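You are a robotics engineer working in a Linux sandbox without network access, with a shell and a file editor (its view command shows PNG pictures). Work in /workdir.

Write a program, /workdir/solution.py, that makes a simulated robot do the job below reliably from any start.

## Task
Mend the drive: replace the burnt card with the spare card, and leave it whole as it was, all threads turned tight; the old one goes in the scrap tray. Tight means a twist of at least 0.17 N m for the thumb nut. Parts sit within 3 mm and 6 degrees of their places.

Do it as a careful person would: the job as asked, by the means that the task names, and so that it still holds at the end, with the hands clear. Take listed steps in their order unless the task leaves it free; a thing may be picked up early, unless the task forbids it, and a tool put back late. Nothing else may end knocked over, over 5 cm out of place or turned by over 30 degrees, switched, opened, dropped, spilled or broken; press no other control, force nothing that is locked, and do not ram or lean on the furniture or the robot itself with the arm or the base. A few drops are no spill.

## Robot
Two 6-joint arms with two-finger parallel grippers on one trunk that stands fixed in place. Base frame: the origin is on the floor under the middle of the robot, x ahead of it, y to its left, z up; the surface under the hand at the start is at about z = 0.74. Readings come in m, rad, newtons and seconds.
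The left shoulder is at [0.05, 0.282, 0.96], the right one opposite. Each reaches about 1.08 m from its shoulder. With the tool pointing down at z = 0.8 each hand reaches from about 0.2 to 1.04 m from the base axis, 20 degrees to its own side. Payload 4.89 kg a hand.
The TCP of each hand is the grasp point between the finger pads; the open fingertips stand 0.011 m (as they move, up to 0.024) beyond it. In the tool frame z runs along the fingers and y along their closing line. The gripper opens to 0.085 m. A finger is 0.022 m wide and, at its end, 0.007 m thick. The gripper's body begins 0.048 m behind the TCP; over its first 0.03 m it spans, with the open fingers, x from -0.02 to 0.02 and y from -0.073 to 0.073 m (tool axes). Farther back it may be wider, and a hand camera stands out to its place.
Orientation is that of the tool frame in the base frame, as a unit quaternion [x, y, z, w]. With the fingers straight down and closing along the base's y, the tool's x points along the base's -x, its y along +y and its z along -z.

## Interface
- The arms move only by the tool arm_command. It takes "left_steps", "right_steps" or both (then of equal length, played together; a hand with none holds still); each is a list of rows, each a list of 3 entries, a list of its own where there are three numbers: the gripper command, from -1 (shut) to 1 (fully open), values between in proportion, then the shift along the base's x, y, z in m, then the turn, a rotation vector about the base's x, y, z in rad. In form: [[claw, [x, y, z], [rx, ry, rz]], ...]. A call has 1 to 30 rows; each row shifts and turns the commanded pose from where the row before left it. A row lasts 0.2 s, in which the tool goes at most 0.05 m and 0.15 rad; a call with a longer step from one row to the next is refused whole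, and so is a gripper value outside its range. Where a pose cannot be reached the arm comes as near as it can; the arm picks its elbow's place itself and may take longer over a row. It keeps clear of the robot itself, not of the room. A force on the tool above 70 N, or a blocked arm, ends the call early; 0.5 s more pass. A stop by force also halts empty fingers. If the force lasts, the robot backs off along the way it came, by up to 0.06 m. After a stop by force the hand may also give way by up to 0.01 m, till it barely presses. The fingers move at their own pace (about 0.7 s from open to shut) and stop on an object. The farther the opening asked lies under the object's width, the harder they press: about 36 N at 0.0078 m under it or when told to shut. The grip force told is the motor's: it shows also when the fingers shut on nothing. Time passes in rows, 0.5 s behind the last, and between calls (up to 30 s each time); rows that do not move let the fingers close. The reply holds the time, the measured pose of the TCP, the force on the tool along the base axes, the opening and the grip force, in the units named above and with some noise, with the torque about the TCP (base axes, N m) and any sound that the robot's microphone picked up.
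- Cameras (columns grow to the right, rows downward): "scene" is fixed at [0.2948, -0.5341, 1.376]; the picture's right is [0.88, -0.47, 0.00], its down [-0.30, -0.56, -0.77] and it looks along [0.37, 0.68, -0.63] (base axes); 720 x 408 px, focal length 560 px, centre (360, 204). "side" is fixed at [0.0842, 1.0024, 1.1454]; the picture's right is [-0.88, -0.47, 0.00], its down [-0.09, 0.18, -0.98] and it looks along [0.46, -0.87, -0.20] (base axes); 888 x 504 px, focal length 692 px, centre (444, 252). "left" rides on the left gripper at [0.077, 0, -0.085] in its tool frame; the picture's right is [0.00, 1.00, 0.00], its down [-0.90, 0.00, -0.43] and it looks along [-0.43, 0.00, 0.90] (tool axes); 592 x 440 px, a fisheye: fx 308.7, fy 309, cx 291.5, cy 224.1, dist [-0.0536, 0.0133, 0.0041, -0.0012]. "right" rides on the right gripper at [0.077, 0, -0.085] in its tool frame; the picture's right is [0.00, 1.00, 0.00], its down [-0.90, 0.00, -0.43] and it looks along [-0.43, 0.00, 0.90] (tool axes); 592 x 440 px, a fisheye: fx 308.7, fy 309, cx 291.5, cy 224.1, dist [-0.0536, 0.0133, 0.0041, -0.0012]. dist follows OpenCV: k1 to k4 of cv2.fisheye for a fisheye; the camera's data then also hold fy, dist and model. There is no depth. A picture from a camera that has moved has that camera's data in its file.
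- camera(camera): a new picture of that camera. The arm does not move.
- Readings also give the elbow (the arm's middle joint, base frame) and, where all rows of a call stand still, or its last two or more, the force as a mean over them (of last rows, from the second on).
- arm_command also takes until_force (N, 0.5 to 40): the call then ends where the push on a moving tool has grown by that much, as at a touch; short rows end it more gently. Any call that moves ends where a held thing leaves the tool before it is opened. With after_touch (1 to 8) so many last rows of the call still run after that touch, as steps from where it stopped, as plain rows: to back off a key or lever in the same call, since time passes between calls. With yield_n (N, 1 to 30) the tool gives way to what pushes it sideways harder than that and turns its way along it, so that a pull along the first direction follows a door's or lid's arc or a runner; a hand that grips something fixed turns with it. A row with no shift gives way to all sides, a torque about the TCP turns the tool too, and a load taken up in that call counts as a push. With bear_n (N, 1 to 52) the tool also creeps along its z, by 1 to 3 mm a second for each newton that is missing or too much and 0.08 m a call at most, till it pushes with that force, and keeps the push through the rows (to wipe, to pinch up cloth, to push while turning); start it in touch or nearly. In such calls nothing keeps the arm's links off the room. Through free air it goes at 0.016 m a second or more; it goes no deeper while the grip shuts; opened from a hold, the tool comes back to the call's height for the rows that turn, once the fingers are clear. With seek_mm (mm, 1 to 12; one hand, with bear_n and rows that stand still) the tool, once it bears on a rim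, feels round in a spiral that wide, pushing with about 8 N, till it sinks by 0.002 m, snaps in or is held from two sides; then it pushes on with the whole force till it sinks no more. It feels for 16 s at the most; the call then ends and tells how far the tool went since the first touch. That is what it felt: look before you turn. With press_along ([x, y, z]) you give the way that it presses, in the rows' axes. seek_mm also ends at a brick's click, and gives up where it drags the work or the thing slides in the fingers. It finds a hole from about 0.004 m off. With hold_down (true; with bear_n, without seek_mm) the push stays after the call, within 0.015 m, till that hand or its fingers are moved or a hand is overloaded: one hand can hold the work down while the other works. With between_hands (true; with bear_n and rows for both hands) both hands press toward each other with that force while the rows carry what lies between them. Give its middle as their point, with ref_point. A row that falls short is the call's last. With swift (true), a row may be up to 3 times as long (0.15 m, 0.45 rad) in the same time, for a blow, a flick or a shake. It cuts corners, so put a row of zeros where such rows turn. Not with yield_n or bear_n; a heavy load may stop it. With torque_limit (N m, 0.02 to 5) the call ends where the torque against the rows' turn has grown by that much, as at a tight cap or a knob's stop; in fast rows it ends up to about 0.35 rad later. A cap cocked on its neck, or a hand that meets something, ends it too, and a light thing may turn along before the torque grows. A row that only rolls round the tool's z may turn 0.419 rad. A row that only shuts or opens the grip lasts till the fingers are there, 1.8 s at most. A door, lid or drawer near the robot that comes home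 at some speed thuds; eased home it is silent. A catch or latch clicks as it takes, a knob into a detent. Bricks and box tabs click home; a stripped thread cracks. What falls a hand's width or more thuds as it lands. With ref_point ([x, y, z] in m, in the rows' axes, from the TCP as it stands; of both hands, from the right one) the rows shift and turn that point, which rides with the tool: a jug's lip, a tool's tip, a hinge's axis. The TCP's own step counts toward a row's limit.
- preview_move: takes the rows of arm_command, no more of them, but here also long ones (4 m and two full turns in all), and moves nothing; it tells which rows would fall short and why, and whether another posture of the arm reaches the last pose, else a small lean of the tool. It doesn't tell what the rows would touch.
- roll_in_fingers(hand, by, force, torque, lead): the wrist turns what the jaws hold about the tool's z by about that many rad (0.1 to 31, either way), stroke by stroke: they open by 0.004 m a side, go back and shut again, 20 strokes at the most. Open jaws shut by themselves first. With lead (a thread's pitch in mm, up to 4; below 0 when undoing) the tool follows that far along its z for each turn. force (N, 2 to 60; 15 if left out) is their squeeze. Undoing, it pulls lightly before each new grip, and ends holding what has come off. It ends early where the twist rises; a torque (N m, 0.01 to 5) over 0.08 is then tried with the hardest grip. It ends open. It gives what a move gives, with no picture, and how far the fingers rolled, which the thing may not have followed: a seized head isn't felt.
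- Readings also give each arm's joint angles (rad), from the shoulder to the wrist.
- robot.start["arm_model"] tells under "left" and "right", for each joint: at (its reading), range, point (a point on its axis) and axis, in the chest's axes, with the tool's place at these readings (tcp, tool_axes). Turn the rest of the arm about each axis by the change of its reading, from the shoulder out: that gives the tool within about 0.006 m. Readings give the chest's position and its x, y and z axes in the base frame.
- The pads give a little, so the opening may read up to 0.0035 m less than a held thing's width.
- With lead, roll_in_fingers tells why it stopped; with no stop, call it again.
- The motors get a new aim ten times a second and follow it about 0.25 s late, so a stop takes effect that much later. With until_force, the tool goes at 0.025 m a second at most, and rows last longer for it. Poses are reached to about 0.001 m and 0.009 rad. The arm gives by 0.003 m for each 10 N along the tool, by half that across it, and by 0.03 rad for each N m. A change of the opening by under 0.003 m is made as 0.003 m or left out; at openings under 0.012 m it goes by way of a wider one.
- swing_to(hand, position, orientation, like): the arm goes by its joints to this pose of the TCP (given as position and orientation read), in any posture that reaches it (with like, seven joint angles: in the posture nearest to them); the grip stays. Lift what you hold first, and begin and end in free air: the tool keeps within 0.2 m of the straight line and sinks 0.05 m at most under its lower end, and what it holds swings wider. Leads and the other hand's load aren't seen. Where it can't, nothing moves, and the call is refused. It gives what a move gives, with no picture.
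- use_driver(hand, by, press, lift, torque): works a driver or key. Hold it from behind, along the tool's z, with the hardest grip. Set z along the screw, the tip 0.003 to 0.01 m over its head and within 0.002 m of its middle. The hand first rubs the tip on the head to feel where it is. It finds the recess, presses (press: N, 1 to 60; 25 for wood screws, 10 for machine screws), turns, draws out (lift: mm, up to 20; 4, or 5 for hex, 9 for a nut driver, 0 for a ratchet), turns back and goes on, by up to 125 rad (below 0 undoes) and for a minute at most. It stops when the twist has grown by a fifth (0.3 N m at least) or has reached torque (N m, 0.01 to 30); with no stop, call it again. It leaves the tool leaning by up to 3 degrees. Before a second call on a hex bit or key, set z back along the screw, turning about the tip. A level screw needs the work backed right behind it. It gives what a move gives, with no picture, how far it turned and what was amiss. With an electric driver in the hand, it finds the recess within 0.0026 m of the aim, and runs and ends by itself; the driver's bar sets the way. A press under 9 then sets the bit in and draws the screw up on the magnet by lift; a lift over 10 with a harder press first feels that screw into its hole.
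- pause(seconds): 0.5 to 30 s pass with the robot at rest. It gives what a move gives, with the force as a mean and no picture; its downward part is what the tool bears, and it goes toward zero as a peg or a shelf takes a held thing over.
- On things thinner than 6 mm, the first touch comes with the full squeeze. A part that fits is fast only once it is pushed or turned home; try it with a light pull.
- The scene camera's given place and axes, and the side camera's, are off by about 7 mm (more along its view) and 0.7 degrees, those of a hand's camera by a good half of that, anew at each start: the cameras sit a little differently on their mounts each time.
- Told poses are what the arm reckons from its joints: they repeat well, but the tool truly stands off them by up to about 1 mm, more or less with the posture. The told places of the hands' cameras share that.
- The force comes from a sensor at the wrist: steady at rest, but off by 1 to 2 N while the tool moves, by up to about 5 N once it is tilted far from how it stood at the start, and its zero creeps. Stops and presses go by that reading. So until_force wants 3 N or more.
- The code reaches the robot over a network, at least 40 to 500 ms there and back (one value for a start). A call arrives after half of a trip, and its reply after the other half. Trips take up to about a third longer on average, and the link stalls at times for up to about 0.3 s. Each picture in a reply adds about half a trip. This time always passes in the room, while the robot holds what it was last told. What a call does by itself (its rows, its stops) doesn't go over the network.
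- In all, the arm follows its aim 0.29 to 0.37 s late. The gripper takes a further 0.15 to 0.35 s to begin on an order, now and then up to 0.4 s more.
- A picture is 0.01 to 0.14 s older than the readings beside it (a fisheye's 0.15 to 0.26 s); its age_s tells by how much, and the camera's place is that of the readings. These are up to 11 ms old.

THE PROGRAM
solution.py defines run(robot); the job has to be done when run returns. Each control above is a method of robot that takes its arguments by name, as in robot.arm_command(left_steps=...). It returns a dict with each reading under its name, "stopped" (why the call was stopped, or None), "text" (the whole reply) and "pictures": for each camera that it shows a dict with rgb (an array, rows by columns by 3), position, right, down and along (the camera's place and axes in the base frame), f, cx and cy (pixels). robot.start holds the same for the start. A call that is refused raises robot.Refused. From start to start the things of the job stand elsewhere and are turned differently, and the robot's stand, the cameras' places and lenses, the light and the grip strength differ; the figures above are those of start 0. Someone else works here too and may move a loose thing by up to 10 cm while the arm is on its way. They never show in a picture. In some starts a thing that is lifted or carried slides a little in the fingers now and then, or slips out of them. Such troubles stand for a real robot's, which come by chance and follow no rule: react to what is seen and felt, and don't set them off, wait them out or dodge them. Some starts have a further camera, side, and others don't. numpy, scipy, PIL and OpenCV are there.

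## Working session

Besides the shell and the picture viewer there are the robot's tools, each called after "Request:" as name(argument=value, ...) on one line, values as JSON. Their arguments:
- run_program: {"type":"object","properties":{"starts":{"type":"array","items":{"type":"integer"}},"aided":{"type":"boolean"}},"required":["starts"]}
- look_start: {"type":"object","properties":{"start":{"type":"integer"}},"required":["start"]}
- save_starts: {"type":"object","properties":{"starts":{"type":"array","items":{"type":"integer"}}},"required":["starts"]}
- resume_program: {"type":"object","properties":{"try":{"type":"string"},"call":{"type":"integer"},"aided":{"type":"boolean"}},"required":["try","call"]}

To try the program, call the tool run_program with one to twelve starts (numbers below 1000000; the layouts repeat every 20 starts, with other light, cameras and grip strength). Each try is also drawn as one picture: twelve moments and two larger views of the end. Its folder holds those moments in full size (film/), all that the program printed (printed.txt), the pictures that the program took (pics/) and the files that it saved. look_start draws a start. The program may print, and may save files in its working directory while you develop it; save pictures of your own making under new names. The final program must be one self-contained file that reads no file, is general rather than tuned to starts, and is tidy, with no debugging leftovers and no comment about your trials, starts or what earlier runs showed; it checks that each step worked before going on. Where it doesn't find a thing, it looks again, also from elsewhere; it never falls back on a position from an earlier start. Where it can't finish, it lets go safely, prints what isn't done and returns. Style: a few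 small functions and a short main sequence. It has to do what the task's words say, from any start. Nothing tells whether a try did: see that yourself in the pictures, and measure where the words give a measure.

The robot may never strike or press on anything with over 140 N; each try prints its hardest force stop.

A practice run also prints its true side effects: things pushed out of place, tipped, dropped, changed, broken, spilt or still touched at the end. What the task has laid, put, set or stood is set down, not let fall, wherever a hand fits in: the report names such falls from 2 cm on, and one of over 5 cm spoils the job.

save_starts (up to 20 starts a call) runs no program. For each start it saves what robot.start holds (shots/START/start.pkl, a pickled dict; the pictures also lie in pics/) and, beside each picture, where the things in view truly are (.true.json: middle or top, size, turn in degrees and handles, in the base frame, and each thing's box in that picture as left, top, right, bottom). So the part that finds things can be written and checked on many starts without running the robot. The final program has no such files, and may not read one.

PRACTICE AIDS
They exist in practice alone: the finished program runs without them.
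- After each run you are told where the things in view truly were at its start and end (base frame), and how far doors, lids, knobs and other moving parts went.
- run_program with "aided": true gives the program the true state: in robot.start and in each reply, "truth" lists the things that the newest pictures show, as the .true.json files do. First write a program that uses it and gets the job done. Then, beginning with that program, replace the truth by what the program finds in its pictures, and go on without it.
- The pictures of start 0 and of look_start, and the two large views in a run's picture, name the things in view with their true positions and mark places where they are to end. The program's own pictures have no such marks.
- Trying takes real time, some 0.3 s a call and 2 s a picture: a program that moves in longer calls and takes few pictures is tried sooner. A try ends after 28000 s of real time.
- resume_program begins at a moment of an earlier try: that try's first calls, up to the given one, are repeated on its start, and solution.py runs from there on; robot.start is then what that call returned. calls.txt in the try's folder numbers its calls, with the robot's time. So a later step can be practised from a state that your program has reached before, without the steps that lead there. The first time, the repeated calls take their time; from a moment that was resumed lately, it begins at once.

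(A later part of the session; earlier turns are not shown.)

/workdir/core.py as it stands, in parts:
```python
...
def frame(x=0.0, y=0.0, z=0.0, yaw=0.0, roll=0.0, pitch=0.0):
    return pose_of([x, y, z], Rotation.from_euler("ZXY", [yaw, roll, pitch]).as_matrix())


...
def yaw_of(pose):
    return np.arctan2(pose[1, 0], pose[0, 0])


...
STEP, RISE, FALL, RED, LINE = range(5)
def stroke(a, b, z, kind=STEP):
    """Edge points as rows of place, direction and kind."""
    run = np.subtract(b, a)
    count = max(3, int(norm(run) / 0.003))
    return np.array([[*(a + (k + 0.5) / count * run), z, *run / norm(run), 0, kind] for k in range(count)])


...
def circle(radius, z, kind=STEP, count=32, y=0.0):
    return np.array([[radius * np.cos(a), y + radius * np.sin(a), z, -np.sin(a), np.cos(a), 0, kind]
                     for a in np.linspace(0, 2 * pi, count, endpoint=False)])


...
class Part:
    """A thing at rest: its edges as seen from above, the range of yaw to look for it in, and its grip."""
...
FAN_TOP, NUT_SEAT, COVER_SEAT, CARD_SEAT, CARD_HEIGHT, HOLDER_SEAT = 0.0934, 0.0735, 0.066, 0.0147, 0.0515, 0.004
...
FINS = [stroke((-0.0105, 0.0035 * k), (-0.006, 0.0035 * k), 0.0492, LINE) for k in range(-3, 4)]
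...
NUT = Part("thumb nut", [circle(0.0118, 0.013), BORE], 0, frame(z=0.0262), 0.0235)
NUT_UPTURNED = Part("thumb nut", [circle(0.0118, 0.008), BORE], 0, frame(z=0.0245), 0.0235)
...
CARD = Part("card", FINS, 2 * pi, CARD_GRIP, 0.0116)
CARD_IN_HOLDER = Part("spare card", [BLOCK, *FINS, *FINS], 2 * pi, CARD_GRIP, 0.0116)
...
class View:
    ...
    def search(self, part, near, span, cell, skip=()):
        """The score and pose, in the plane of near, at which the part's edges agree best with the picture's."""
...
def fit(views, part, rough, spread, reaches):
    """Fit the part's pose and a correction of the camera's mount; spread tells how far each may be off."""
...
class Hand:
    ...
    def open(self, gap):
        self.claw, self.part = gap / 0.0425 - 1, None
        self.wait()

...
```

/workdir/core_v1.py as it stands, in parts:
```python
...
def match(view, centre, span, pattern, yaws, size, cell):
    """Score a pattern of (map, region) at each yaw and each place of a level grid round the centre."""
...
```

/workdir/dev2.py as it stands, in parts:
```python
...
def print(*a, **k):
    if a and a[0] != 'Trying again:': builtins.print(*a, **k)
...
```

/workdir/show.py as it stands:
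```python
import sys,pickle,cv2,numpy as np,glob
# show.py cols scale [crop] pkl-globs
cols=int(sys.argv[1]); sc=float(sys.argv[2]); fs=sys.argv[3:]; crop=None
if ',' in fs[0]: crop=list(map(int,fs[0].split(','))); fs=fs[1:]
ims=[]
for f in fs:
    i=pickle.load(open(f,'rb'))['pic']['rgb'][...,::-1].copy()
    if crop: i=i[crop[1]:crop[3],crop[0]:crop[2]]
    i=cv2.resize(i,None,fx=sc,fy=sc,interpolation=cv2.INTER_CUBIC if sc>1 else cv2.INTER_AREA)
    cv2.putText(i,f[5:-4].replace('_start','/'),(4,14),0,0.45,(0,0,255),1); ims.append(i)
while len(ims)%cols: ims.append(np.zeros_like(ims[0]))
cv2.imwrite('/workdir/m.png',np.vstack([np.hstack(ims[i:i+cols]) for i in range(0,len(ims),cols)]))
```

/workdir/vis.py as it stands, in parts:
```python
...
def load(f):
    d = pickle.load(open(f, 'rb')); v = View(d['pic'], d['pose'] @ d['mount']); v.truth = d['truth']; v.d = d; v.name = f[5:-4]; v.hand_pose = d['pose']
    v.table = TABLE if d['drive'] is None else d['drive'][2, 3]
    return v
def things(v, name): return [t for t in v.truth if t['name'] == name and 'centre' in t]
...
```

View /workdir/m.png

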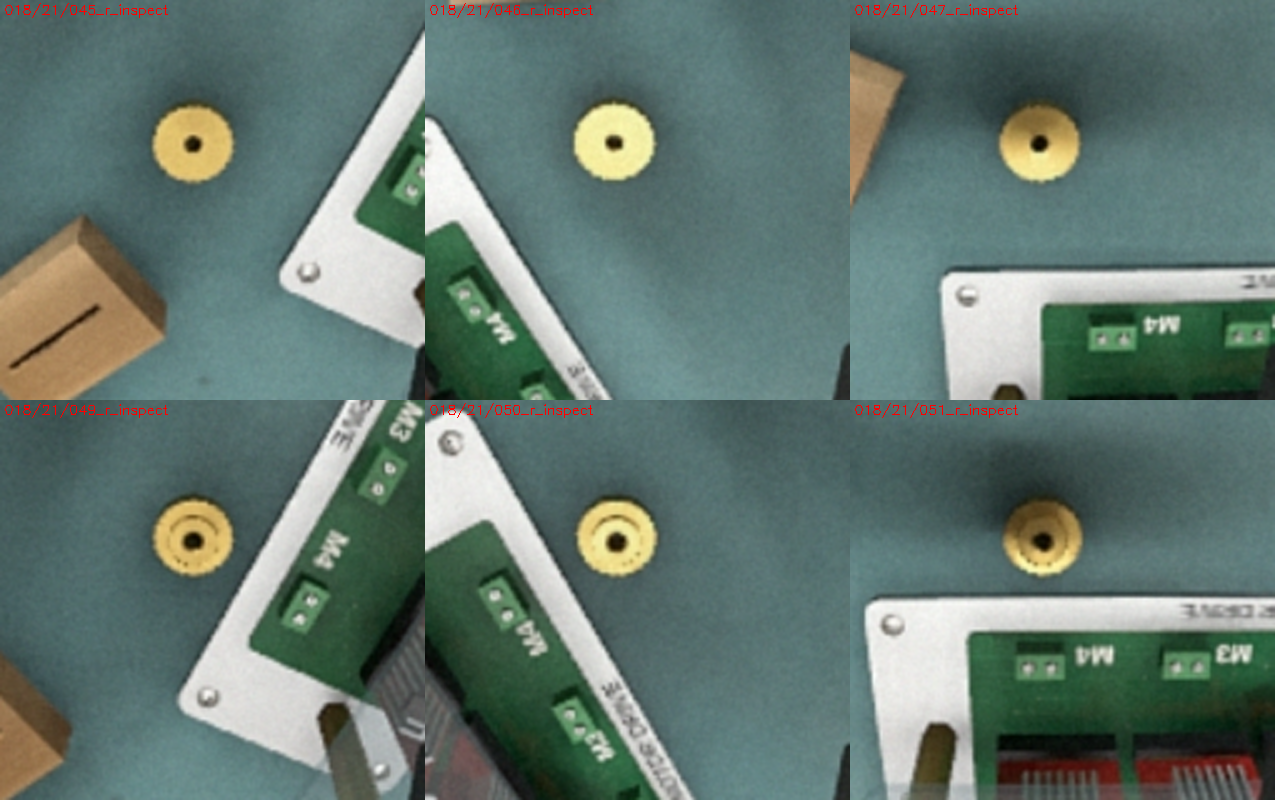

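Request:
run_program(starts=[50,52,53,54,56,57], aided=true)

```text
start 50: the program ran to its end; ended at 1357 s after 594 calls; force stops 0; side effects: none; picture: runs/024_start50/film.png
truly, at the start (base frame, m): fan cover middle [0.609, -0.05, 0.82], turned -90.0 degrees; red card middle [0.604, 0.019, 0.78], turned -90.0 degrees; red card middle [0.604, -0.027, 0.78], turned -90.0 degrees; red card middle [0.604, -0.073, 0.78], turned -90.0 degrees; spare card middle [0.453, -0.271, 0.77], turned -111.0 degrees; thumb nut middle [0.609, 0.06, 0.82], turned -90.0 degrees; thumb nut middle [0.609, -0.16, 0.82], turned -90.0 degrees; burnt card middle [0.604, -0.119, 0.78], turned -90.0 degrees; scrap tray top [0.65, 0.138, 0.744], turned -15.0 degrees; card holder middle [0.458, -0.273, 0.751], turned -111.0 degrees; scrap tray middle [0.65, 0.138, 0.754], turned -15.0 degrees
truly, at the end (base frame, m): fan cover middle [0.608, -0.05, 0.82], turned -90.0 degrees; red card middle [0.604, 0.019, 0.78], turned -90.0 degrees; red card middle [0.604, -0.027, 0.78], turned -90.0 degrees; red card middle [0.604, -0.073, 0.78], turned -90.0 degrees; spare card middle [0.605, -0.119, 0.78], turned -90.0 degrees; thumb nut middle [0.609, 0.06, 0.82], turned -179.0 degrees; thumb nut middle [0.609, -0.16, 0.82], turned -179.0 degrees; burnt card middle [0.647, 0.144, 0.75], turned 180.0 degrees; scrap tray top [0.65, 0.138, 0.744], turned -15.0 degrees; card holder middle [0.456, -0.275, 0.751], turned -112.0 degrees
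done 1357 ['DROP plug_spare 0.068 ([-188, -151, 6], 90)', '666 the spare card slipped out of the fingers', '724 something is in the way of the spare card', '894 the spare card had to be set upright']

start 52: the program ran to its end; ended at 1200 s after 575 calls; force stops 0; side effects: none; picture: runs/024_start52/film.png
truly, at the start (base frame, m): fan cover middle [0.609, 0.05, 0.82], turned -90.0 degrees; red card middle [0.604, 0.119, 0.78], turned -90.0 degrees; red card middle [0.604, 0.073, 0.78], turned -90.0 degrees; red card middle [0.604, 0.027, 0.78], turned -90.0 degrees; spare card middle [0.562, -0.17, 0.77], turned -85.0 degrees; thumb nut middle [0.609, 0.16, 0.82], turned -90.0 degrees; thumb nut middle [0.609, -0.06, 0.82], turned -90.0 degrees; burnt card middle [0.604, -0.019, 0.78], turned -90.0 degrees; scrap tray top [0.594, 0.28, 0.744], turned -90.0 degrees; scrap tray middle [0.594, 0.28, 0.754], turned -90.0 degrees; card holder middle [0.567, -0.169, 0.751], turned -85.0 degrees; leaflet middle [0.879, 0.115, 0.873], turned -82.0 degrees
truly, at the end (base frame, m): fan cover middle [0.608, 0.051, 0.82], turned -90.0 degrees; red card middle [0.604, 0.119, 0.78], turned -90.0 degrees; red card middle [0.604, 0.073, 0.78], turned -90.0 degrees; red card middle [0.604, 0.027, 0.78], turned -90.0 degrees; spare card middle [0.604, -0.019, 0.78], turned -90.0 degrees; thumb nut middle [0.609, 0.16, 0.82], turned -172.0 degrees; thumb nut middle [0.609, -0.06, 0.82], turned -175.0 degrees; burnt card middle [0.594, 0.286, 0.75], turned 180.0 degrees; scrap tray top [0.594, 0.28, 0.744], turned -90.0 degrees; scrap tray middle [0.594, 0.28, 0.754], turned -90.0 degrees; card holder middle [0.567, -0.169, 0.751], turned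 -86.0 degrees
done 1200 ['DROP plug_spare 0.232 ([-169, -151, 6], 90)', '536 the spare card slipped out of the fingers', '763 the spare card had to be set upright']

start 53: the program ran to its end; ended at 844 s after 366 calls; force stops 0; side effects: drive card is still touched; picture: runs/024_start53/film.png
truly, at the start (base frame, m): fan cover middle [0.609, 0.05, 0.82], turned -90.0 degrees; red card middle [0.604, 0.119, 0.78], turned -90.0 degrees; red card middle [0.604, 0.073, 0.78], turned -90.0 degrees; red card middle [0.604, 0.027, 0.78], turned -90.0 degrees; spare card middle [0.575, -0.145, 0.77], turned -72.0 degrees; thumb nut middle [0.609, 0.16, 0.82], turned -90.0 degrees; thumb nut middle [0.609, -0.06, 0.82], turned -90.0 degrees; burnt card middle [0.604, -0.019, 0.78], turned -90.0 degrees; scrap tray top [0.706, -0.016, 0.744], turned 177.0 degrees; card holder middle [0.581, -0.144, 0.751], turned -72.0 degrees; scrap tray middle [0.706, -0.016, 0.754], turned 177.0 degrees; leaflet middle [0.895, -0.036, 0.873], turned -94.0 degrees
truly, at the end (base frame, m): fan cover middle [0.439, 0.05, 0.753], turned -90.0 degrees; red card middle [0.604, 0.119, 0.78], turned -90.0 degrees; red card middle [0.604, 0.073, 0.78], turned -90.0 degrees; red card middle [0.604, 0.027, 0.78], turned -90.0 degrees; spare card middle [0.604, -0.024, 0.788], turned -90.0 degrees; thumb nut middle [0.51, 0.16, 0.746], turned -148.0 degrees; thumb nut middle [0.509, -0.059, 0.746], turned -147.0 degrees; burnt card middle [0.696, -0.012, 0.75], turned 176.0 degrees; scrap tray top [0.706, -0.017, 0.744], turned 177.0 degrees; scrap tray middle [0.706, -0.017, 0.754], turned 177.0 degrees; card holder middle [0.578, -0.145, 0.751], turned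 -72.0 degrees; leaflet middle [0.895, -0.036, 0.873], turned -94.0 degrees
Not done: Again('the spare card does not go onto its seat') 844 ['DROP plug_spare 0.056 ([-33, -200, 34], 25)', '613 the spare card slipped out of the fingers', '699 the spare card does not go onto its seat', '723 the spare card does not go onto its seat', '747 the spare card does not go onto its seat', '771 the spare card does not go onto its seat', '795 the spare card does not go onto its seat', '820 the spare card does not go onto its seat', '844 the spare card does not go onto its seat']

start 54: the program ran to its end; ended at 1108 s after 504 calls; force stops 0; side effects: none; picture: runs/024_start54/film.png
truly, at the start (base frame, m): fan cover middle [0.609, 0.0, 0.82], turned -90.0 degrees; red card middle [0.604, 0.069, 0.78], turned -90.0 degrees; red card middle [0.604, 0.023, 0.78], turned -90.0 degrees; red card middle [0.604, -0.023, 0.78], turned -90.0 degrees; spare card middle [0.607, -0.193, 0.77], turned -121.0 degrees; thumb nut middle [0.609, 0.11, 0.82], turned -90.0 degrees; thumb nut middle [0.609, -0.11, 0.82], turned -90.0 degrees; burnt card middle [0.604, -0.069, 0.78], turned -90.0 degrees; scrap tray top [0.631, 0.204, 0.744], turned -32.0 degrees; card holder middle [0.612, -0.195, 0.751], turned -121.0 degrees; scrap tray middle [0.631, 0.204, 0.754], turned -32.0 degrees; leaflet middle [0.878, 0.0, 0.873], turned -91.0 degrees
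truly, at the end (base frame, m): fan cover middle [0.608, 0.001, 0.82], turned -90.0 degrees; red card middle [0.604, 0.069, 0.78], turned -90.0 degrees; red card middle [0.604, 0.023, 0.78], turned -90.0 degrees; red card middle [0.604, -0.023, 0.78], turned -90.0 degrees; spare card middle [0.604, -0.069, 0.78], turned -90.0 degrees; thumb nut middle [0.609, 0.11, 0.82], turned -175.0 degrees; thumb nut middle [0.609, -0.11, 0.82], turned -178.0 degrees; burnt card middle [0.632, 0.211, 0.75], turned -180.0 degrees; scrap tray top [0.631, 0.204, 0.744], turned -32.0 degrees; card holder middle [0.612, -0.195, 0.751], turned -121.0 degrees; scrap tray middle [0.631, 0.204, 0.754], turned -32.0 degrees
done 1108 ['DROP plug_spare 0.273 ([-11, -69, 44], 10)', '600 the spare card slipped out of the fingers', '784 the fingers did not close on the thumb nut']

start 56: the program ran to its end; ended at 1029 s after 486 calls; force stops 0; side effects: none; picture: runs/024_start56/film.png
truly, at the start (base frame, m): fan cover middle [0.609, -0.05, 0.82], turned -90.0 degrees; red card middle [0.604, 0.019, 0.78], turned -90.0 degrees; red card middle [0.604, -0.027, 0.78], turned -90.0 degrees; red card middle [0.604, -0.073, 0.78], turned -90.0 degrees; spare card middle [0.703, -0.127, 0.77], turned -97.0 degrees; thumb nut middle [0.609, 0.06, 0.82], turned -90.0 degrees; thumb nut middle [0.609, -0.16, 0.82], turned -90.0 degrees; burnt card middle [0.604, -0.119, 0.78], turned -90.0 degrees; scrap tray top [0.584, 0.148, 0.744], turned -170.0 degrees; scrap tray middle [0.584, 0.148, 0.754], turned -170.0 degrees; leaflet middle [0.881, 0.059, 0.873], turned -95.0 degrees; card holder middle [0.708, -0.128, 0.751], turned -97.0 degrees
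truly, at the end (base frame, m): fan cover middle [0.609, -0.05, 0.82], turned -90.0 degrees; red card middle [0.604, 0.019, 0.78], turned -90.0 degrees; red card middle [0.604, -0.027, 0.78], turned -90.0 degrees; red card middle [0.604, -0.073, 0.78], turned -90.0 degrees; spare card middle [0.603, -0.119, 0.78], turned -90.0 degrees; thumb nut middle [0.609, 0.06, 0.82], turned -174.0 degrees; thumb nut middle [0.609, -0.16, 0.82], turned -175.0 degrees; burnt card middle [0.582, 0.153, 0.75], turned 180.0 degrees; scrap tray top [0.584, 0.148, 0.744], turned -170.0 degrees; scrap tray middle [0.584, 0.148, 0.754], turned -170.0 degrees
done 1029 ['DROP plug_spare 0.075 ([93, -77, 30], 1)', '569 the spare card slipped out of the fingers']

start 57: the program ran to its end; ended at 1224 s after 514 calls; force stops 0; side effects: none; picture: runs/024_start57/film.png
truly, at the start (base frame, m): fan cover middle [0.609, 0.05, 0.82], turned -90.0 degrees; red card middle [0.604, 0.119, 0.78], turned -90.0 degrees; red card middle [0.604, 0.073, 0.78], turned -90.0 degrees; red card middle [0.604, 0.027, 0.78], turned -90.0 degrees; spare card middle [0.448, -0.029, 0.77], turned -120.0 degrees; thumb nut middle [0.609, 0.16, 0.82], turned -90.0 degrees; thumb nut middle [0.609, -0.06, 0.82], turned -90.0 degrees; burnt card middle [0.604, -0.019, 0.78], turned -90.0 degrees; scrap tray top [0.614, 0.252, 0.744], turned -158.0 degrees; scrap tray middle [0.614, 0.252, 0.754], turned -158.0 degrees; card holder middle [0.453, -0.031, 0.751], turned -120.0 degrees; leaflet middle [0.845, 0.011, 0.873], turned -92.0 degrees
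truly, at the end (base frame, m): fan cover middle [0.383, 0.051, 0.753], turned -90.0 degrees; red card middle [0.604, 0.119, 0.78], turned -90.0 degrees; red card middle [0.604, 0.073, 0.78], turned -90.0 degrees; red card middle [0.604, 0.027, 0.78], turned -90.0 degrees; spare card middle [0.627, -0.028, 0.765], turned -100.0 degrees; thumb nut middle [0.509, 0.16, 0.746], turned -148.0 degrees; thumb nut middle [0.522, -0.067, 0.746], turned -143.0 degrees; burnt card middle [0.613, 0.255, 0.75], turned -177.0 degrees; scrap tray top [0.614, 0.252, 0.744], turned -158.0 degrees; card holder middle [0.452, -0.031, 0.751], turned -120.0 degrees; leaflet middle [0.845, 0.011, 0.873], turned -92.0 degrees; scrap tray middle [0.614, 0.252, 0.754], turned -158.0 degrees
Not done: Again('something is in the way of the spare card') 1223 ['DROP plug_spare 0.215 ([19, -79, 26], 75)', '751 the spare card slipped out of the fingers', '832 something is in the way of the spare card', '901 something is in the way of the spare card', '969 something is in the way of the spare card', '1034 something is in the way of the spare card', '1097 something is in the way of the spare card', '1160 something is in the way of the spare card', '1223 something is in the way of the spare card']
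```

```bash
cd /workdir; grep -A9 "DROP" runs/024_start53/log.txt | cut -c1-220; grep -A9 "DROP" runs/024_start57/log.txt | cut -c1-220;  grep -A5 "DROP" runs/024_start54/log.txt | cut -c1-220; ls runs/024_start53/*.pkl | tail -9 | xargs -n1 basename | tr '\n' ' '; ls runs/024_start57/*.pkl | sed -n 38,52p | xargs -n1 basename | tr '\n' ' '; grep -h -E "tighten (True|False)" runs/024*/log.txt | tr '\n' ';'
```

```text
613 EVENT DROP plug_spare 0.056 ([-33, -200, 34], 25)
613 EVENT 613 the spare card slipped out of the fingers
626 search 40 spare card 0.84 [ 581. -144.]
626 search 40 spare card 0.5 [432.  45.]
626 search 40 spare card 0.5 [574. -63.]
649 inspect 43 CARD_IN_HOLDER [ 579.5 -144.4  743.9] 18.1 tilt 0 [0.57 0.62 0.57 0.59 0.35 0.44 0.23 0.23 0.24] 11.2 ('card holder', [0.58, -0.144, 0.751], -72.0, 0)
669     close_on [6] False [ -34.9 -196.2   49.6] [1.1 0.6 0.4]
684     insert [24] True [ -4.7 -69.3  60.8] [1.6 0.  0.8]
687     insert [3] False [ -5.  -69.5  64.1] [ 1.2 -0.2 -0.5]
693     insert [24, 4, [0, 0, -1]] True [ -4.9 -70.2  60.3] [1.1 1.1 2.4]
751 EVENT DROP plug_spare 0.215 ([19, -79, 26], 75)
751 EVENT 751 the spare card slipped out of the fingers
781 inspect NONE 50 card [608.43 -18.36 754.1 ] [0.26 0.17 0.19] 0.7
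786 search 51 spare card 0.7 [613. 250.]
786 search 51 spare card 0.81 [616. -30.]
786 search 51 spare card 0.68 [617. -33.]
810 inspect 54 spare card0.04 [613.  -25.5 760.5] 169.3 tilt 15 [0.27 0.24 0.25 0.88 0.88 0.33 0.26 0.23 0.25] 10.3 ('spare card', [0.627, -0.028, 0.765], -100.0, 75)
832     close_on [6] True [ 21.6 -75.9  84.9] [-1.5  1.2  3.5]
832 EVENT 832 something is in the way of the spare card
850 inspect NONE 58 card [608.43 -18.36 754.1 ] [0.3  0.18 0.19] 0.9
600 EVENT DROP plug_spare 0.273 ([-11, -69, 44], 10)
600 EVENT 600 the spare card slipped out of the fingers
630 inspect 40 CARD [610.5 -69.1 760.2] -0.2 tilt 11 [0.62 1.   1.  ] 0.9 ('spare card', [0.599, -0.069, 0.784], -90.0, 10)
640     close_on [6] False [-12.7 -69.5  64.4] [ 0.3 -0.3  1.1]
653 heard snap
653     insert [24] False [ -4.9 -69.5  60.1] [-5.  -1.7 22.8]
034_r_locate.pkl 035_r_inspect.pkl 036_r_inspect.pkl 037_r_inspect.pkl 038_r_dropped.pkl 039_r_locate.pkl 040_r_inspect.pkl 041_r_inspect.pkl 042_r_inspect.pkl 037_r_inspect.pkl 038_r_inspect.pkl 039_r_inspect.pkl 040_r_inspect.pkl 041_r_inspect.pkl 042_r_locate.pkl 043_r_inspect.pkl 044_r_inspect.pkl 045_r_inspect.pkl 046_r_dropped.pkl 047_r_inspect.pkl 048_r_inspect.pkl 049_r_inspect.pkl 050_r_locate.pkl 051_r_inspect.pkl 1191 tighten True 0.41 -0.09 45.9;1349 tighten True 0.41 -0.1 45.7;1049 tighten True 0.29 -0.11 40.8;1192 tighten True 0.75 -0.13 40.7;940 tighten True 0.86 -0.15 34.7;1100 tighten True 0.79 -0.2 34.8;868 tighten True 0.81 -0.1 39.5;1022 tighten True 0.78 -0.09 39.6;
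```

```bash
cd /workdir; python show.py 3 2.5 205,110,385,270 runs/024_start53/03[5-7]*.pkl runs/024_start53/04[0-2]*.pkl runs/024_start57/05[1-3]*.pkl
```

```text
(no output)
```

View /workdir/m.png

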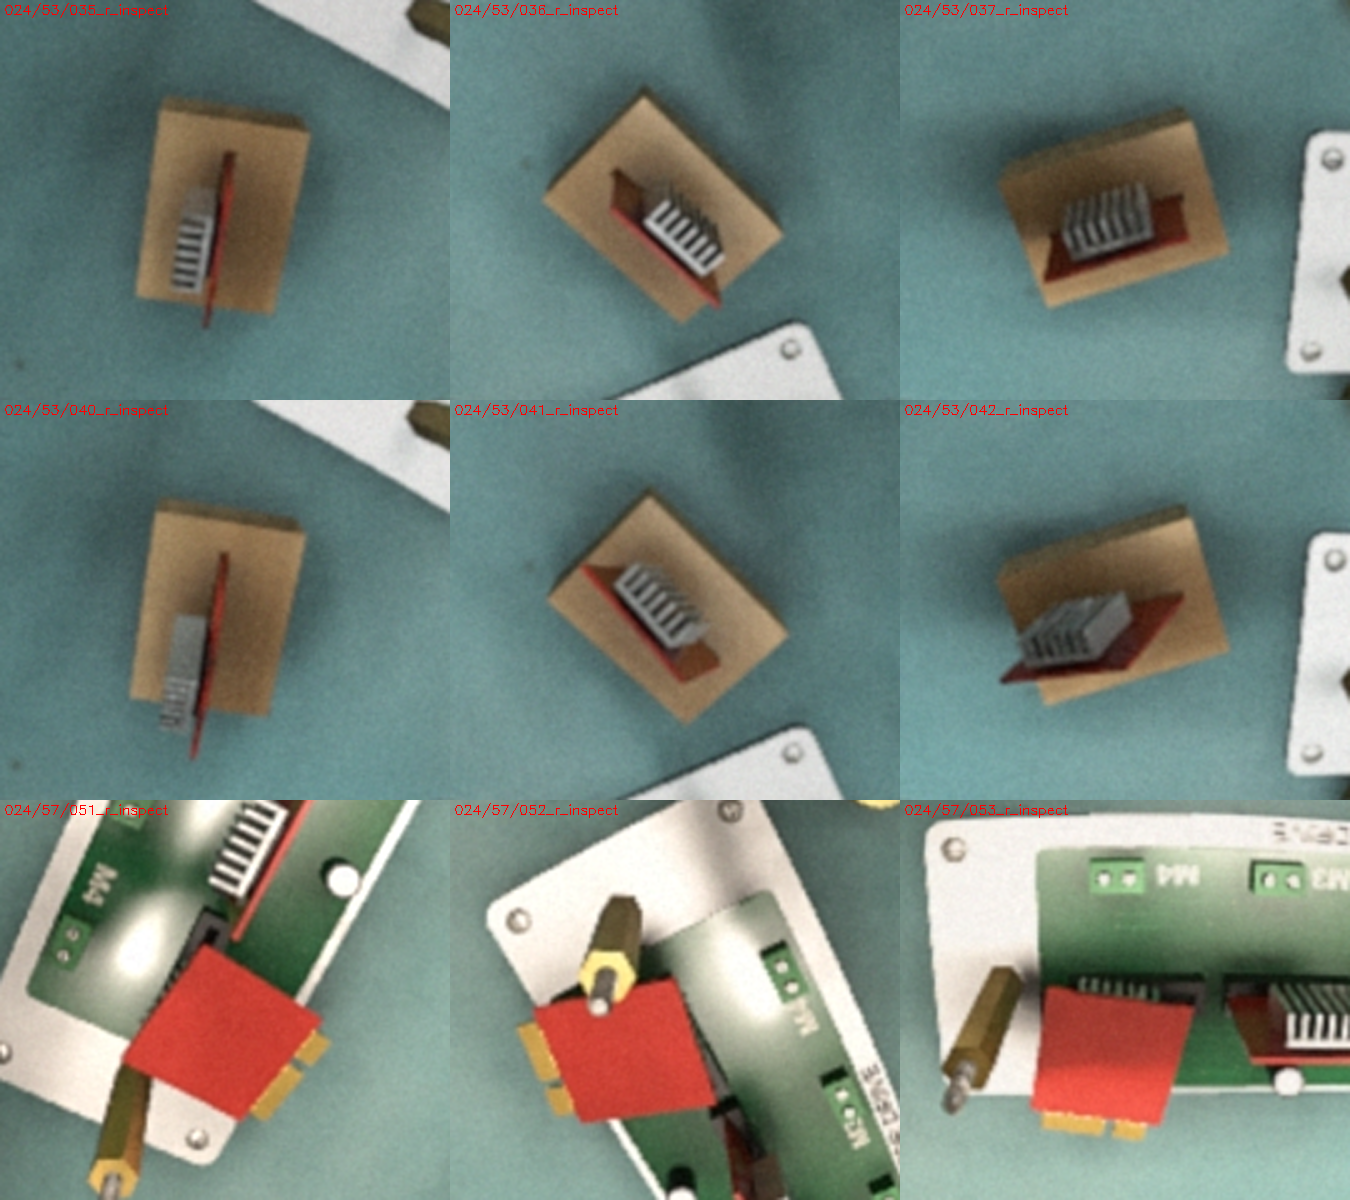

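```bash
cd /workdir; cat > v3.py <<'E'
from vis import *
from itertools import product
import re
from multiprocessing import Pool
cv2.setNumThreads(1)
def triplets(pattern, key):
    for lg in sorted(glob.glob(pattern)):
        for l in open(lg):
            m = re.match(r'\d+ inspect (\d+) (%s) ' % key, l)
            if m:
                n = int(m.group(1)); d = lg[:-7]
                yield [glob.glob(d + '%03d_*.pkl' % k)[0] for k in range(n - 3, n)], l
def fits(views, parts, guesses):
    for part, (view, plane) in product(parts, guesses):
        rough = view.search(part, plane, 0.02, 0.001)[1]
        for lean in (0, 0.1):
            share, pose, _ = fit(views, part, rough, np.array([0.005, 0.005, 0.005, 0.1, lean, lean] + [0] * 6), (5, 4, 2.5, 1.5))
            yield share, lean, part, pose
def tilt(p): return np.degrees(np.arccos(min(1, p[2, 2])))
if __name__ == '__main__':
    T = list(triplets('runs/0[12][1478]_start*/log.txt', 'NUT_UPTURNED')); print(len(T))
    U = list(triplets('runs/021_start4[478]/log.txt', 'NUT'))[::2]
    for fs, l in T + U:
        views = [load(f) for f in fs]; t = min(things(views[-1], 'thumb nut'), key=lambda t: norm(np.array(t['centre'][:2]) - views[-1].hand_pose[:2, 3]))
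        near = frame(*t['centre'][:2], views[0].table + (NUT_SEAT if t['centre'][2] > 0.8 else 0)); out = []
        for name, part in [('N', NUT)] + [(f'{r}{z}{k}', Part('u', [NUT_UPTURNED.edges, circle(r / 1000, z / 1000, k, count=20)], 0)) for r, z, k in ((6, 13, STEP), (6.5, 13, STEP), (7, 13, STEP), (6, 8, STEP), (6.5, 8, STEP), (7, 8, STEP))]:
            s, lean, _, pose = max(fits(views, [part], [(views[-1], near)]), key=lambda f: f[0] - f[1] / 2)
            out.append(f'{name}:{s:.2f}/{(pose[2,3]-near[2,3])*1000:.1f}')
        print(views[-1].name[:7], t['tilt'], t['centre'][2], *out)
E
python v3.py
```

```text
3
018_sta 180 0.746 N:0.83/-4.1 6130:0.69/0.7 6.5130:0.69/0.5 7130:0.73/0.6 680:0.72/0.7 6.580:0.77/1.0 780:0.70/0.9
018_sta 180 0.746 N:0.83/-4.6 6130:0.68/0.2 6.5130:0.78/-0.3 7130:0.77/-0.0 680:0.74/0.2 6.580:0.74/0.6 780:0.66/0.1
021_sta 180 0.746 N:0.81/-4.1 6130:0.70/0.3 6.5130:0.71/0.5 7130:0.81/0.1 680:0.75/0.6 6.580:0.74/0.8 780:0.70/0.2
021_sta 0 0.82 N:0.77/-0.4 6130:0.55/4.7 6.5130:0.57/4.7 7130:0.53/4.7 680:0.55/4.7 6.580:0.53/4.7 780:0.53/4.7
021_sta 0 0.82 N:0.80/-0.4 6130:0.50/4.6 6.5130:0.52/4.6 7130:0.53/4.6 680:0.55/4.7 6.580:0.53/4.7 780:0.52/4.6
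021_sta 0 0.746 N:0.99/-0.3 6130:0.57/4.8 6.5130:0.58/4.8 7130:0.59/4.8 680:0.58/4.8 6.580:0.56/4.8 780:0.55/4.8
021_sta 0 0.746 N:0.98/-0.4 6130:0.59/4.6 6.5130:0.59/4.6 7130:0.54/4.7 680:0.55/4.6 6.580:0.54/4.7 780:0.53/4.7
021_sta 0 0.82 N:0.76/-0.2 6130:0.53/4.9 6.5130:0.52/4.8 7130:0.50/4.8 680:0.51/4.8 6.580:0.50/4.8 780:0.52/4.8
021_sta 0 0.746 N:0.98/-0.4 6130:0.56/4.5 6.5130:0.61/4.4 7130:0.61/4.6 680:0.61/4.5 6.580:0.58/4.5 780:0.55/4.5
021_sta 0 0.746 N:0.93/0.2 6130:0.54/5.2 6.5130:0.53/5.3 7130:0.52/5.3 680:0.53/5.2 6.580:0.54/5.2 780:0.53/5.2
021_sta 0 0.746 N:0.97/-0.4 6130:0.59/4.1 6.5130:0.62/4.5 7130:0.60/4.7 680:0.59/4.7 6.580:0.60/4.7 780:0.64/4.6
021_sta 0 0.746 N:0.98/-0.2 6130:0.59/4.8 6.5130:0.58/5.0 7130:0.60/4.9 680:0.61/5.0 6.580:0.58/5.0 780:0.60/4.9
```

```bash
cd /workdir; cat > v4.py <<'E'
from v3 import *
TOP = [stroke((0.0008, -0.018), (0.0008, 0.018), 0.0515)]
P = dict(A=CARD, B=Part('c', FINS + TOP, 2 * pi), H=CARD_IN_HOLDER)
def f(a):
    fs, l = a
    views = [load(f) for f in fs]; t = things(views[-1], 'card holder')[0]; c = things(views[-1], 'spare card')[0]
    near = frame(*t['centre'][:2], views[0].table); out = []
    ref = max(fits(views, [CARD_IN_HOLDER], [(v, near) for v in views]), key=lambda f: f[0] - f[1] / 2)
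    G = [(v, near) for v in views]
    if c['tilt'] > 5: G += [(views[-1], near @ frame(roll=0.4 * np.cos(a), pitch=0.4 * np.sin(a))) for a in np.arange(6) * pi / 3]
    for name in 'AB':
        r = list(fits(views, [P[name]], G))
        s, lean, _, pose = max(r, key=lambda f: f[0] - f[1] / 2)
        d = inv(ref[3]) @ pose
        out.append(f'{name}:{s:.2f} {lean} {tilt(pose):.0f} {np.round(d[:3,3]*1000,1)} {np.degrees(yaw_of(d)):.1f} n={sum(x[0]>s-0.05 for x in r[::2])}')
    return views[-1].name[:11], c['tilt'], round(ref[0], 2), *out
T = list(triplets('runs/02[14]_start*/log.txt', 'CARD_IN_HOLDER'))
with Pool() as p:
    for o in p.map(f, T): print(*o)
E
python v4.py
```

```text
021_start40 1 0.99 A:1.00 0 0 [-0.2  0.   0.1] 0.0 n=1 B:0.83 0 0 [-0.3 -0.   0. ] -0.1 n=1
021_start41 1 0.95 A:1.00 0 0 [-0.2  0.  -0. ] 0.0 n=2 B:0.77 0 0 [-0.5 -0.2 -0.1] -1.3 n=2
021_start42 1 0.96 A:0.85 0 0 [-0.1 -3.5 -0. ] -0.5 n=1 B:0.70 0.1 37 [28.   9.5 14.9] -0.4 n=0
021_start43 1 0.93 A:0.96 0 0 [-0.2 -0.1 -0. ] -0.4 n=1 B:0.74 0 0 [-0.2 -0.  -0. ] -0.2 n=1
021_start44 1 0.94 A:0.62 0 0 [ 0.7 -1.7 -5. ] -0.2 n=3 B:0.69 0 0 [-0.5 -3.5 -0.2] -0.4 n=1
021_start45 1 0.91 A:0.99 0 0 [-0.1  0.1 -0.1] 0.4 n=1 B:0.79 0.1 40 [30.  -0.1 16.6] 1.3 n=0
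021_start46 1 0.92 A:0.98 0 0 [-0.1 -0.1 -0.1] -0.3 n=1 B:0.79 0 0 [-0.3  0.1 -0.1] 0.9 n=1
021_start47 1 0.94 A:0.99 0 0 [-0.2  0.  -0. ] -0.1 n=2 B:0.79 0 0 [-0.2  0.1  0. ] 0.3 n=1
021_start48 1 0.98 A:1.00 0 0 [-0.2 -0.  -0. ] -0.2 n=1 B:0.88 0 0 [-0.5 -0.  -0.1] -0.1 n=2
021_start49 1 0.98 A:1.00 0 0 [-0.1  0.  -0. ] 0.2 n=1 B:0.94 0.1 12 [ 9.3 -0.8  2.5] -0.3 n=0
021_start50 1 0.96 A:1.00 0 0 [-0.2  0.   0.1] -0.0 n=1 B:0.81 0 0 [-0.2  0.1  0. ] 0.8 n=1
021_start51 1 0.97 A:0.85 0 0 [-0.2  3.5 -0. ] 0.2 n=1 B:0.84 0 0 [-0.3  0.  -0.1] 0.0 n=1
024_start50 1 0.95 A:0.86 0 0 [-0.3  3.5  0. ] 0.3 n=1 B:0.81 0 0 [-0.3  0.2 -0. ] 0.8 n=1
024_start50 1 0.95 A:1.00 0 0 [-0.9  0.5 -0. ] -0.6 n=1 B:0.68 0 0 [-3.1 -1.5 -5. ] -0.4 n=3
024_start52 1 0.97 A:1.00 0 0 [-0.2  0.1  0. ] 0.2 n=1 B:0.64 0 0 [ 0.6  1.7 -4.6] 0.3 n=2
024_start52 0 0.96 A:0.88 0 0 [-14.6   0.1  -0.1] 179.8 n=1 B:0.62 0.1 14 [12.3  1.7 -1.3] 0.0 n=0
024_start53 1 0.97 A:0.98 0 0 [-0.2 -0.  -0. ] -0.0 n=1 B:0.83 0 0 [-0.3 -0.1 -0. ] -0.8 n=1
024_start53 25 0.6 A:0.73 0.1 21 [ 4.   4.8 -1.7] -1.8 n=0 B:0.61 0.1 34 [24.3  0.   7. ] -9.7 n=0
024_start54 1 0.94 A:0.99 0 0 [-0.2  0.   0. ] 0.2 n=2 B:0.84 0 0 [-0.5 -0.1 -0.1] -0.9 n=2
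024_start56 1 0.99 A:1.00 0 0 [-0.2  0.   0.1] -0.1 n=2 B:0.90 0 0 [-0.6 -0.   0. ] -0.3 n=1
024_start56 1 0.94 A:0.99 0 0 [-0.3 -0.   0. ] 0.2 n=3 B:0.86 0 0 [-0.6 -0.1  0. ] -0.3 n=1
024_start57 1 0.93 A:0.98 0 0 [-0.3  0.   0. ] 0.0 n=2 B:0.78 0 0 [-0.6 -0.2 -0. ] -1.2 n=2
```

```bash
cd /workdir; grep -h "inspect.*CARD_IN_HOLDER" runs/02[14]*/log.txt | sed 's/.*tilt [0-9]* \[\([^]]*\)\].*/\1/' | cut -c1-15 | tr '\n' '|'; echo; grep -B8 "had to be set" runs/021_start47/log.txt | cut -c1-150; grep -E " 9(2[5-9]|3[0-9])\.[0-9] s" runs/021_start47/calls.txt | tr '\n' ';'; ls runs/021_start47/*.pkl | tail -9 | tr '\n' ' '
```

```text
0.99 0.99 0.99 |0.72 0.97 0.97 |0.97 0.97 0.97 |0.94 0.75 0.94 |0.94 0.94 0.94 |0.91 0.91 0.91 |0.96 0.97 0.97 |0.97 0.97 0.97 |0.99 0.99 0.99 |0.79 0.98 0.98 |0.73 0.97 0.97 |0.97 0.97 0.97 |0.97 0.97 0.97 |0.53 0.95 0.95 |0.97 0.97 0.97 |0.97 0.97 0.97 |0.77 0.98 0.98 |0.57 0.62 0.57 |0.95 0.95 0.95 |1.   1.   1.   |0.97 0.97 0.97 |0.95 0.95 0.95 |
879 search 58 thumb nut 0.94 [507. -59.]
892 inspect 61 NUT_UPTURNED [508.  -59.2 740.4] -0.2 tilt 0 [0.8  0.81 0.81 0.92 0.92 0.92] 1.0 ('thumb nut', [0.507, -0.058, 0.746], 150.0, 180)
903     close_on [6] False [-101.1  -58.2   24.1] [-2.1 -1.3  0.2]
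914     set_down [3] True [-200.8  -99.6   24. ] [-0.9 -0.2  1.3]
924     close_on [6] False [-200.8 -116.3   23.1] [0.3 1.3 3.7]
933     set_down [3] True [-199.9  -64.9   29.1] [-2.2 -1.2 -1.1]
945     close_on [6] False [-200.3 -103.1   22.9] [-0.6  2.2  3.9]
954     set_down [3] True [-199.8  -51.5   28.7] [-2.4 -1.3  0.1]
957 EVENT 957 the thumb nut had to be set upright
473 925.4 s arm_command;474 929.1 s arm_command;475 930.1 s arm_command;476 933.1 s arm_command;477 934.5 s arm_command;478 936.2 s arm_command;479 937.8 s arm_command;runs/021_start47/057_r_locate.pkl runs/021_start47/058_r_inspect.pkl runs/021_start47/059_r_inspect.pkl runs/021_start47/060_r_inspect.pkl runs/021_start47/061_r_free_spot.pkl runs/021_start47/062_r_locate.pkl runs/021_start47/063_r_inspect.pkl runs/021_start47/064_r_inspect.pkl runs/021_start47/065_r_inspect.pkl 
```

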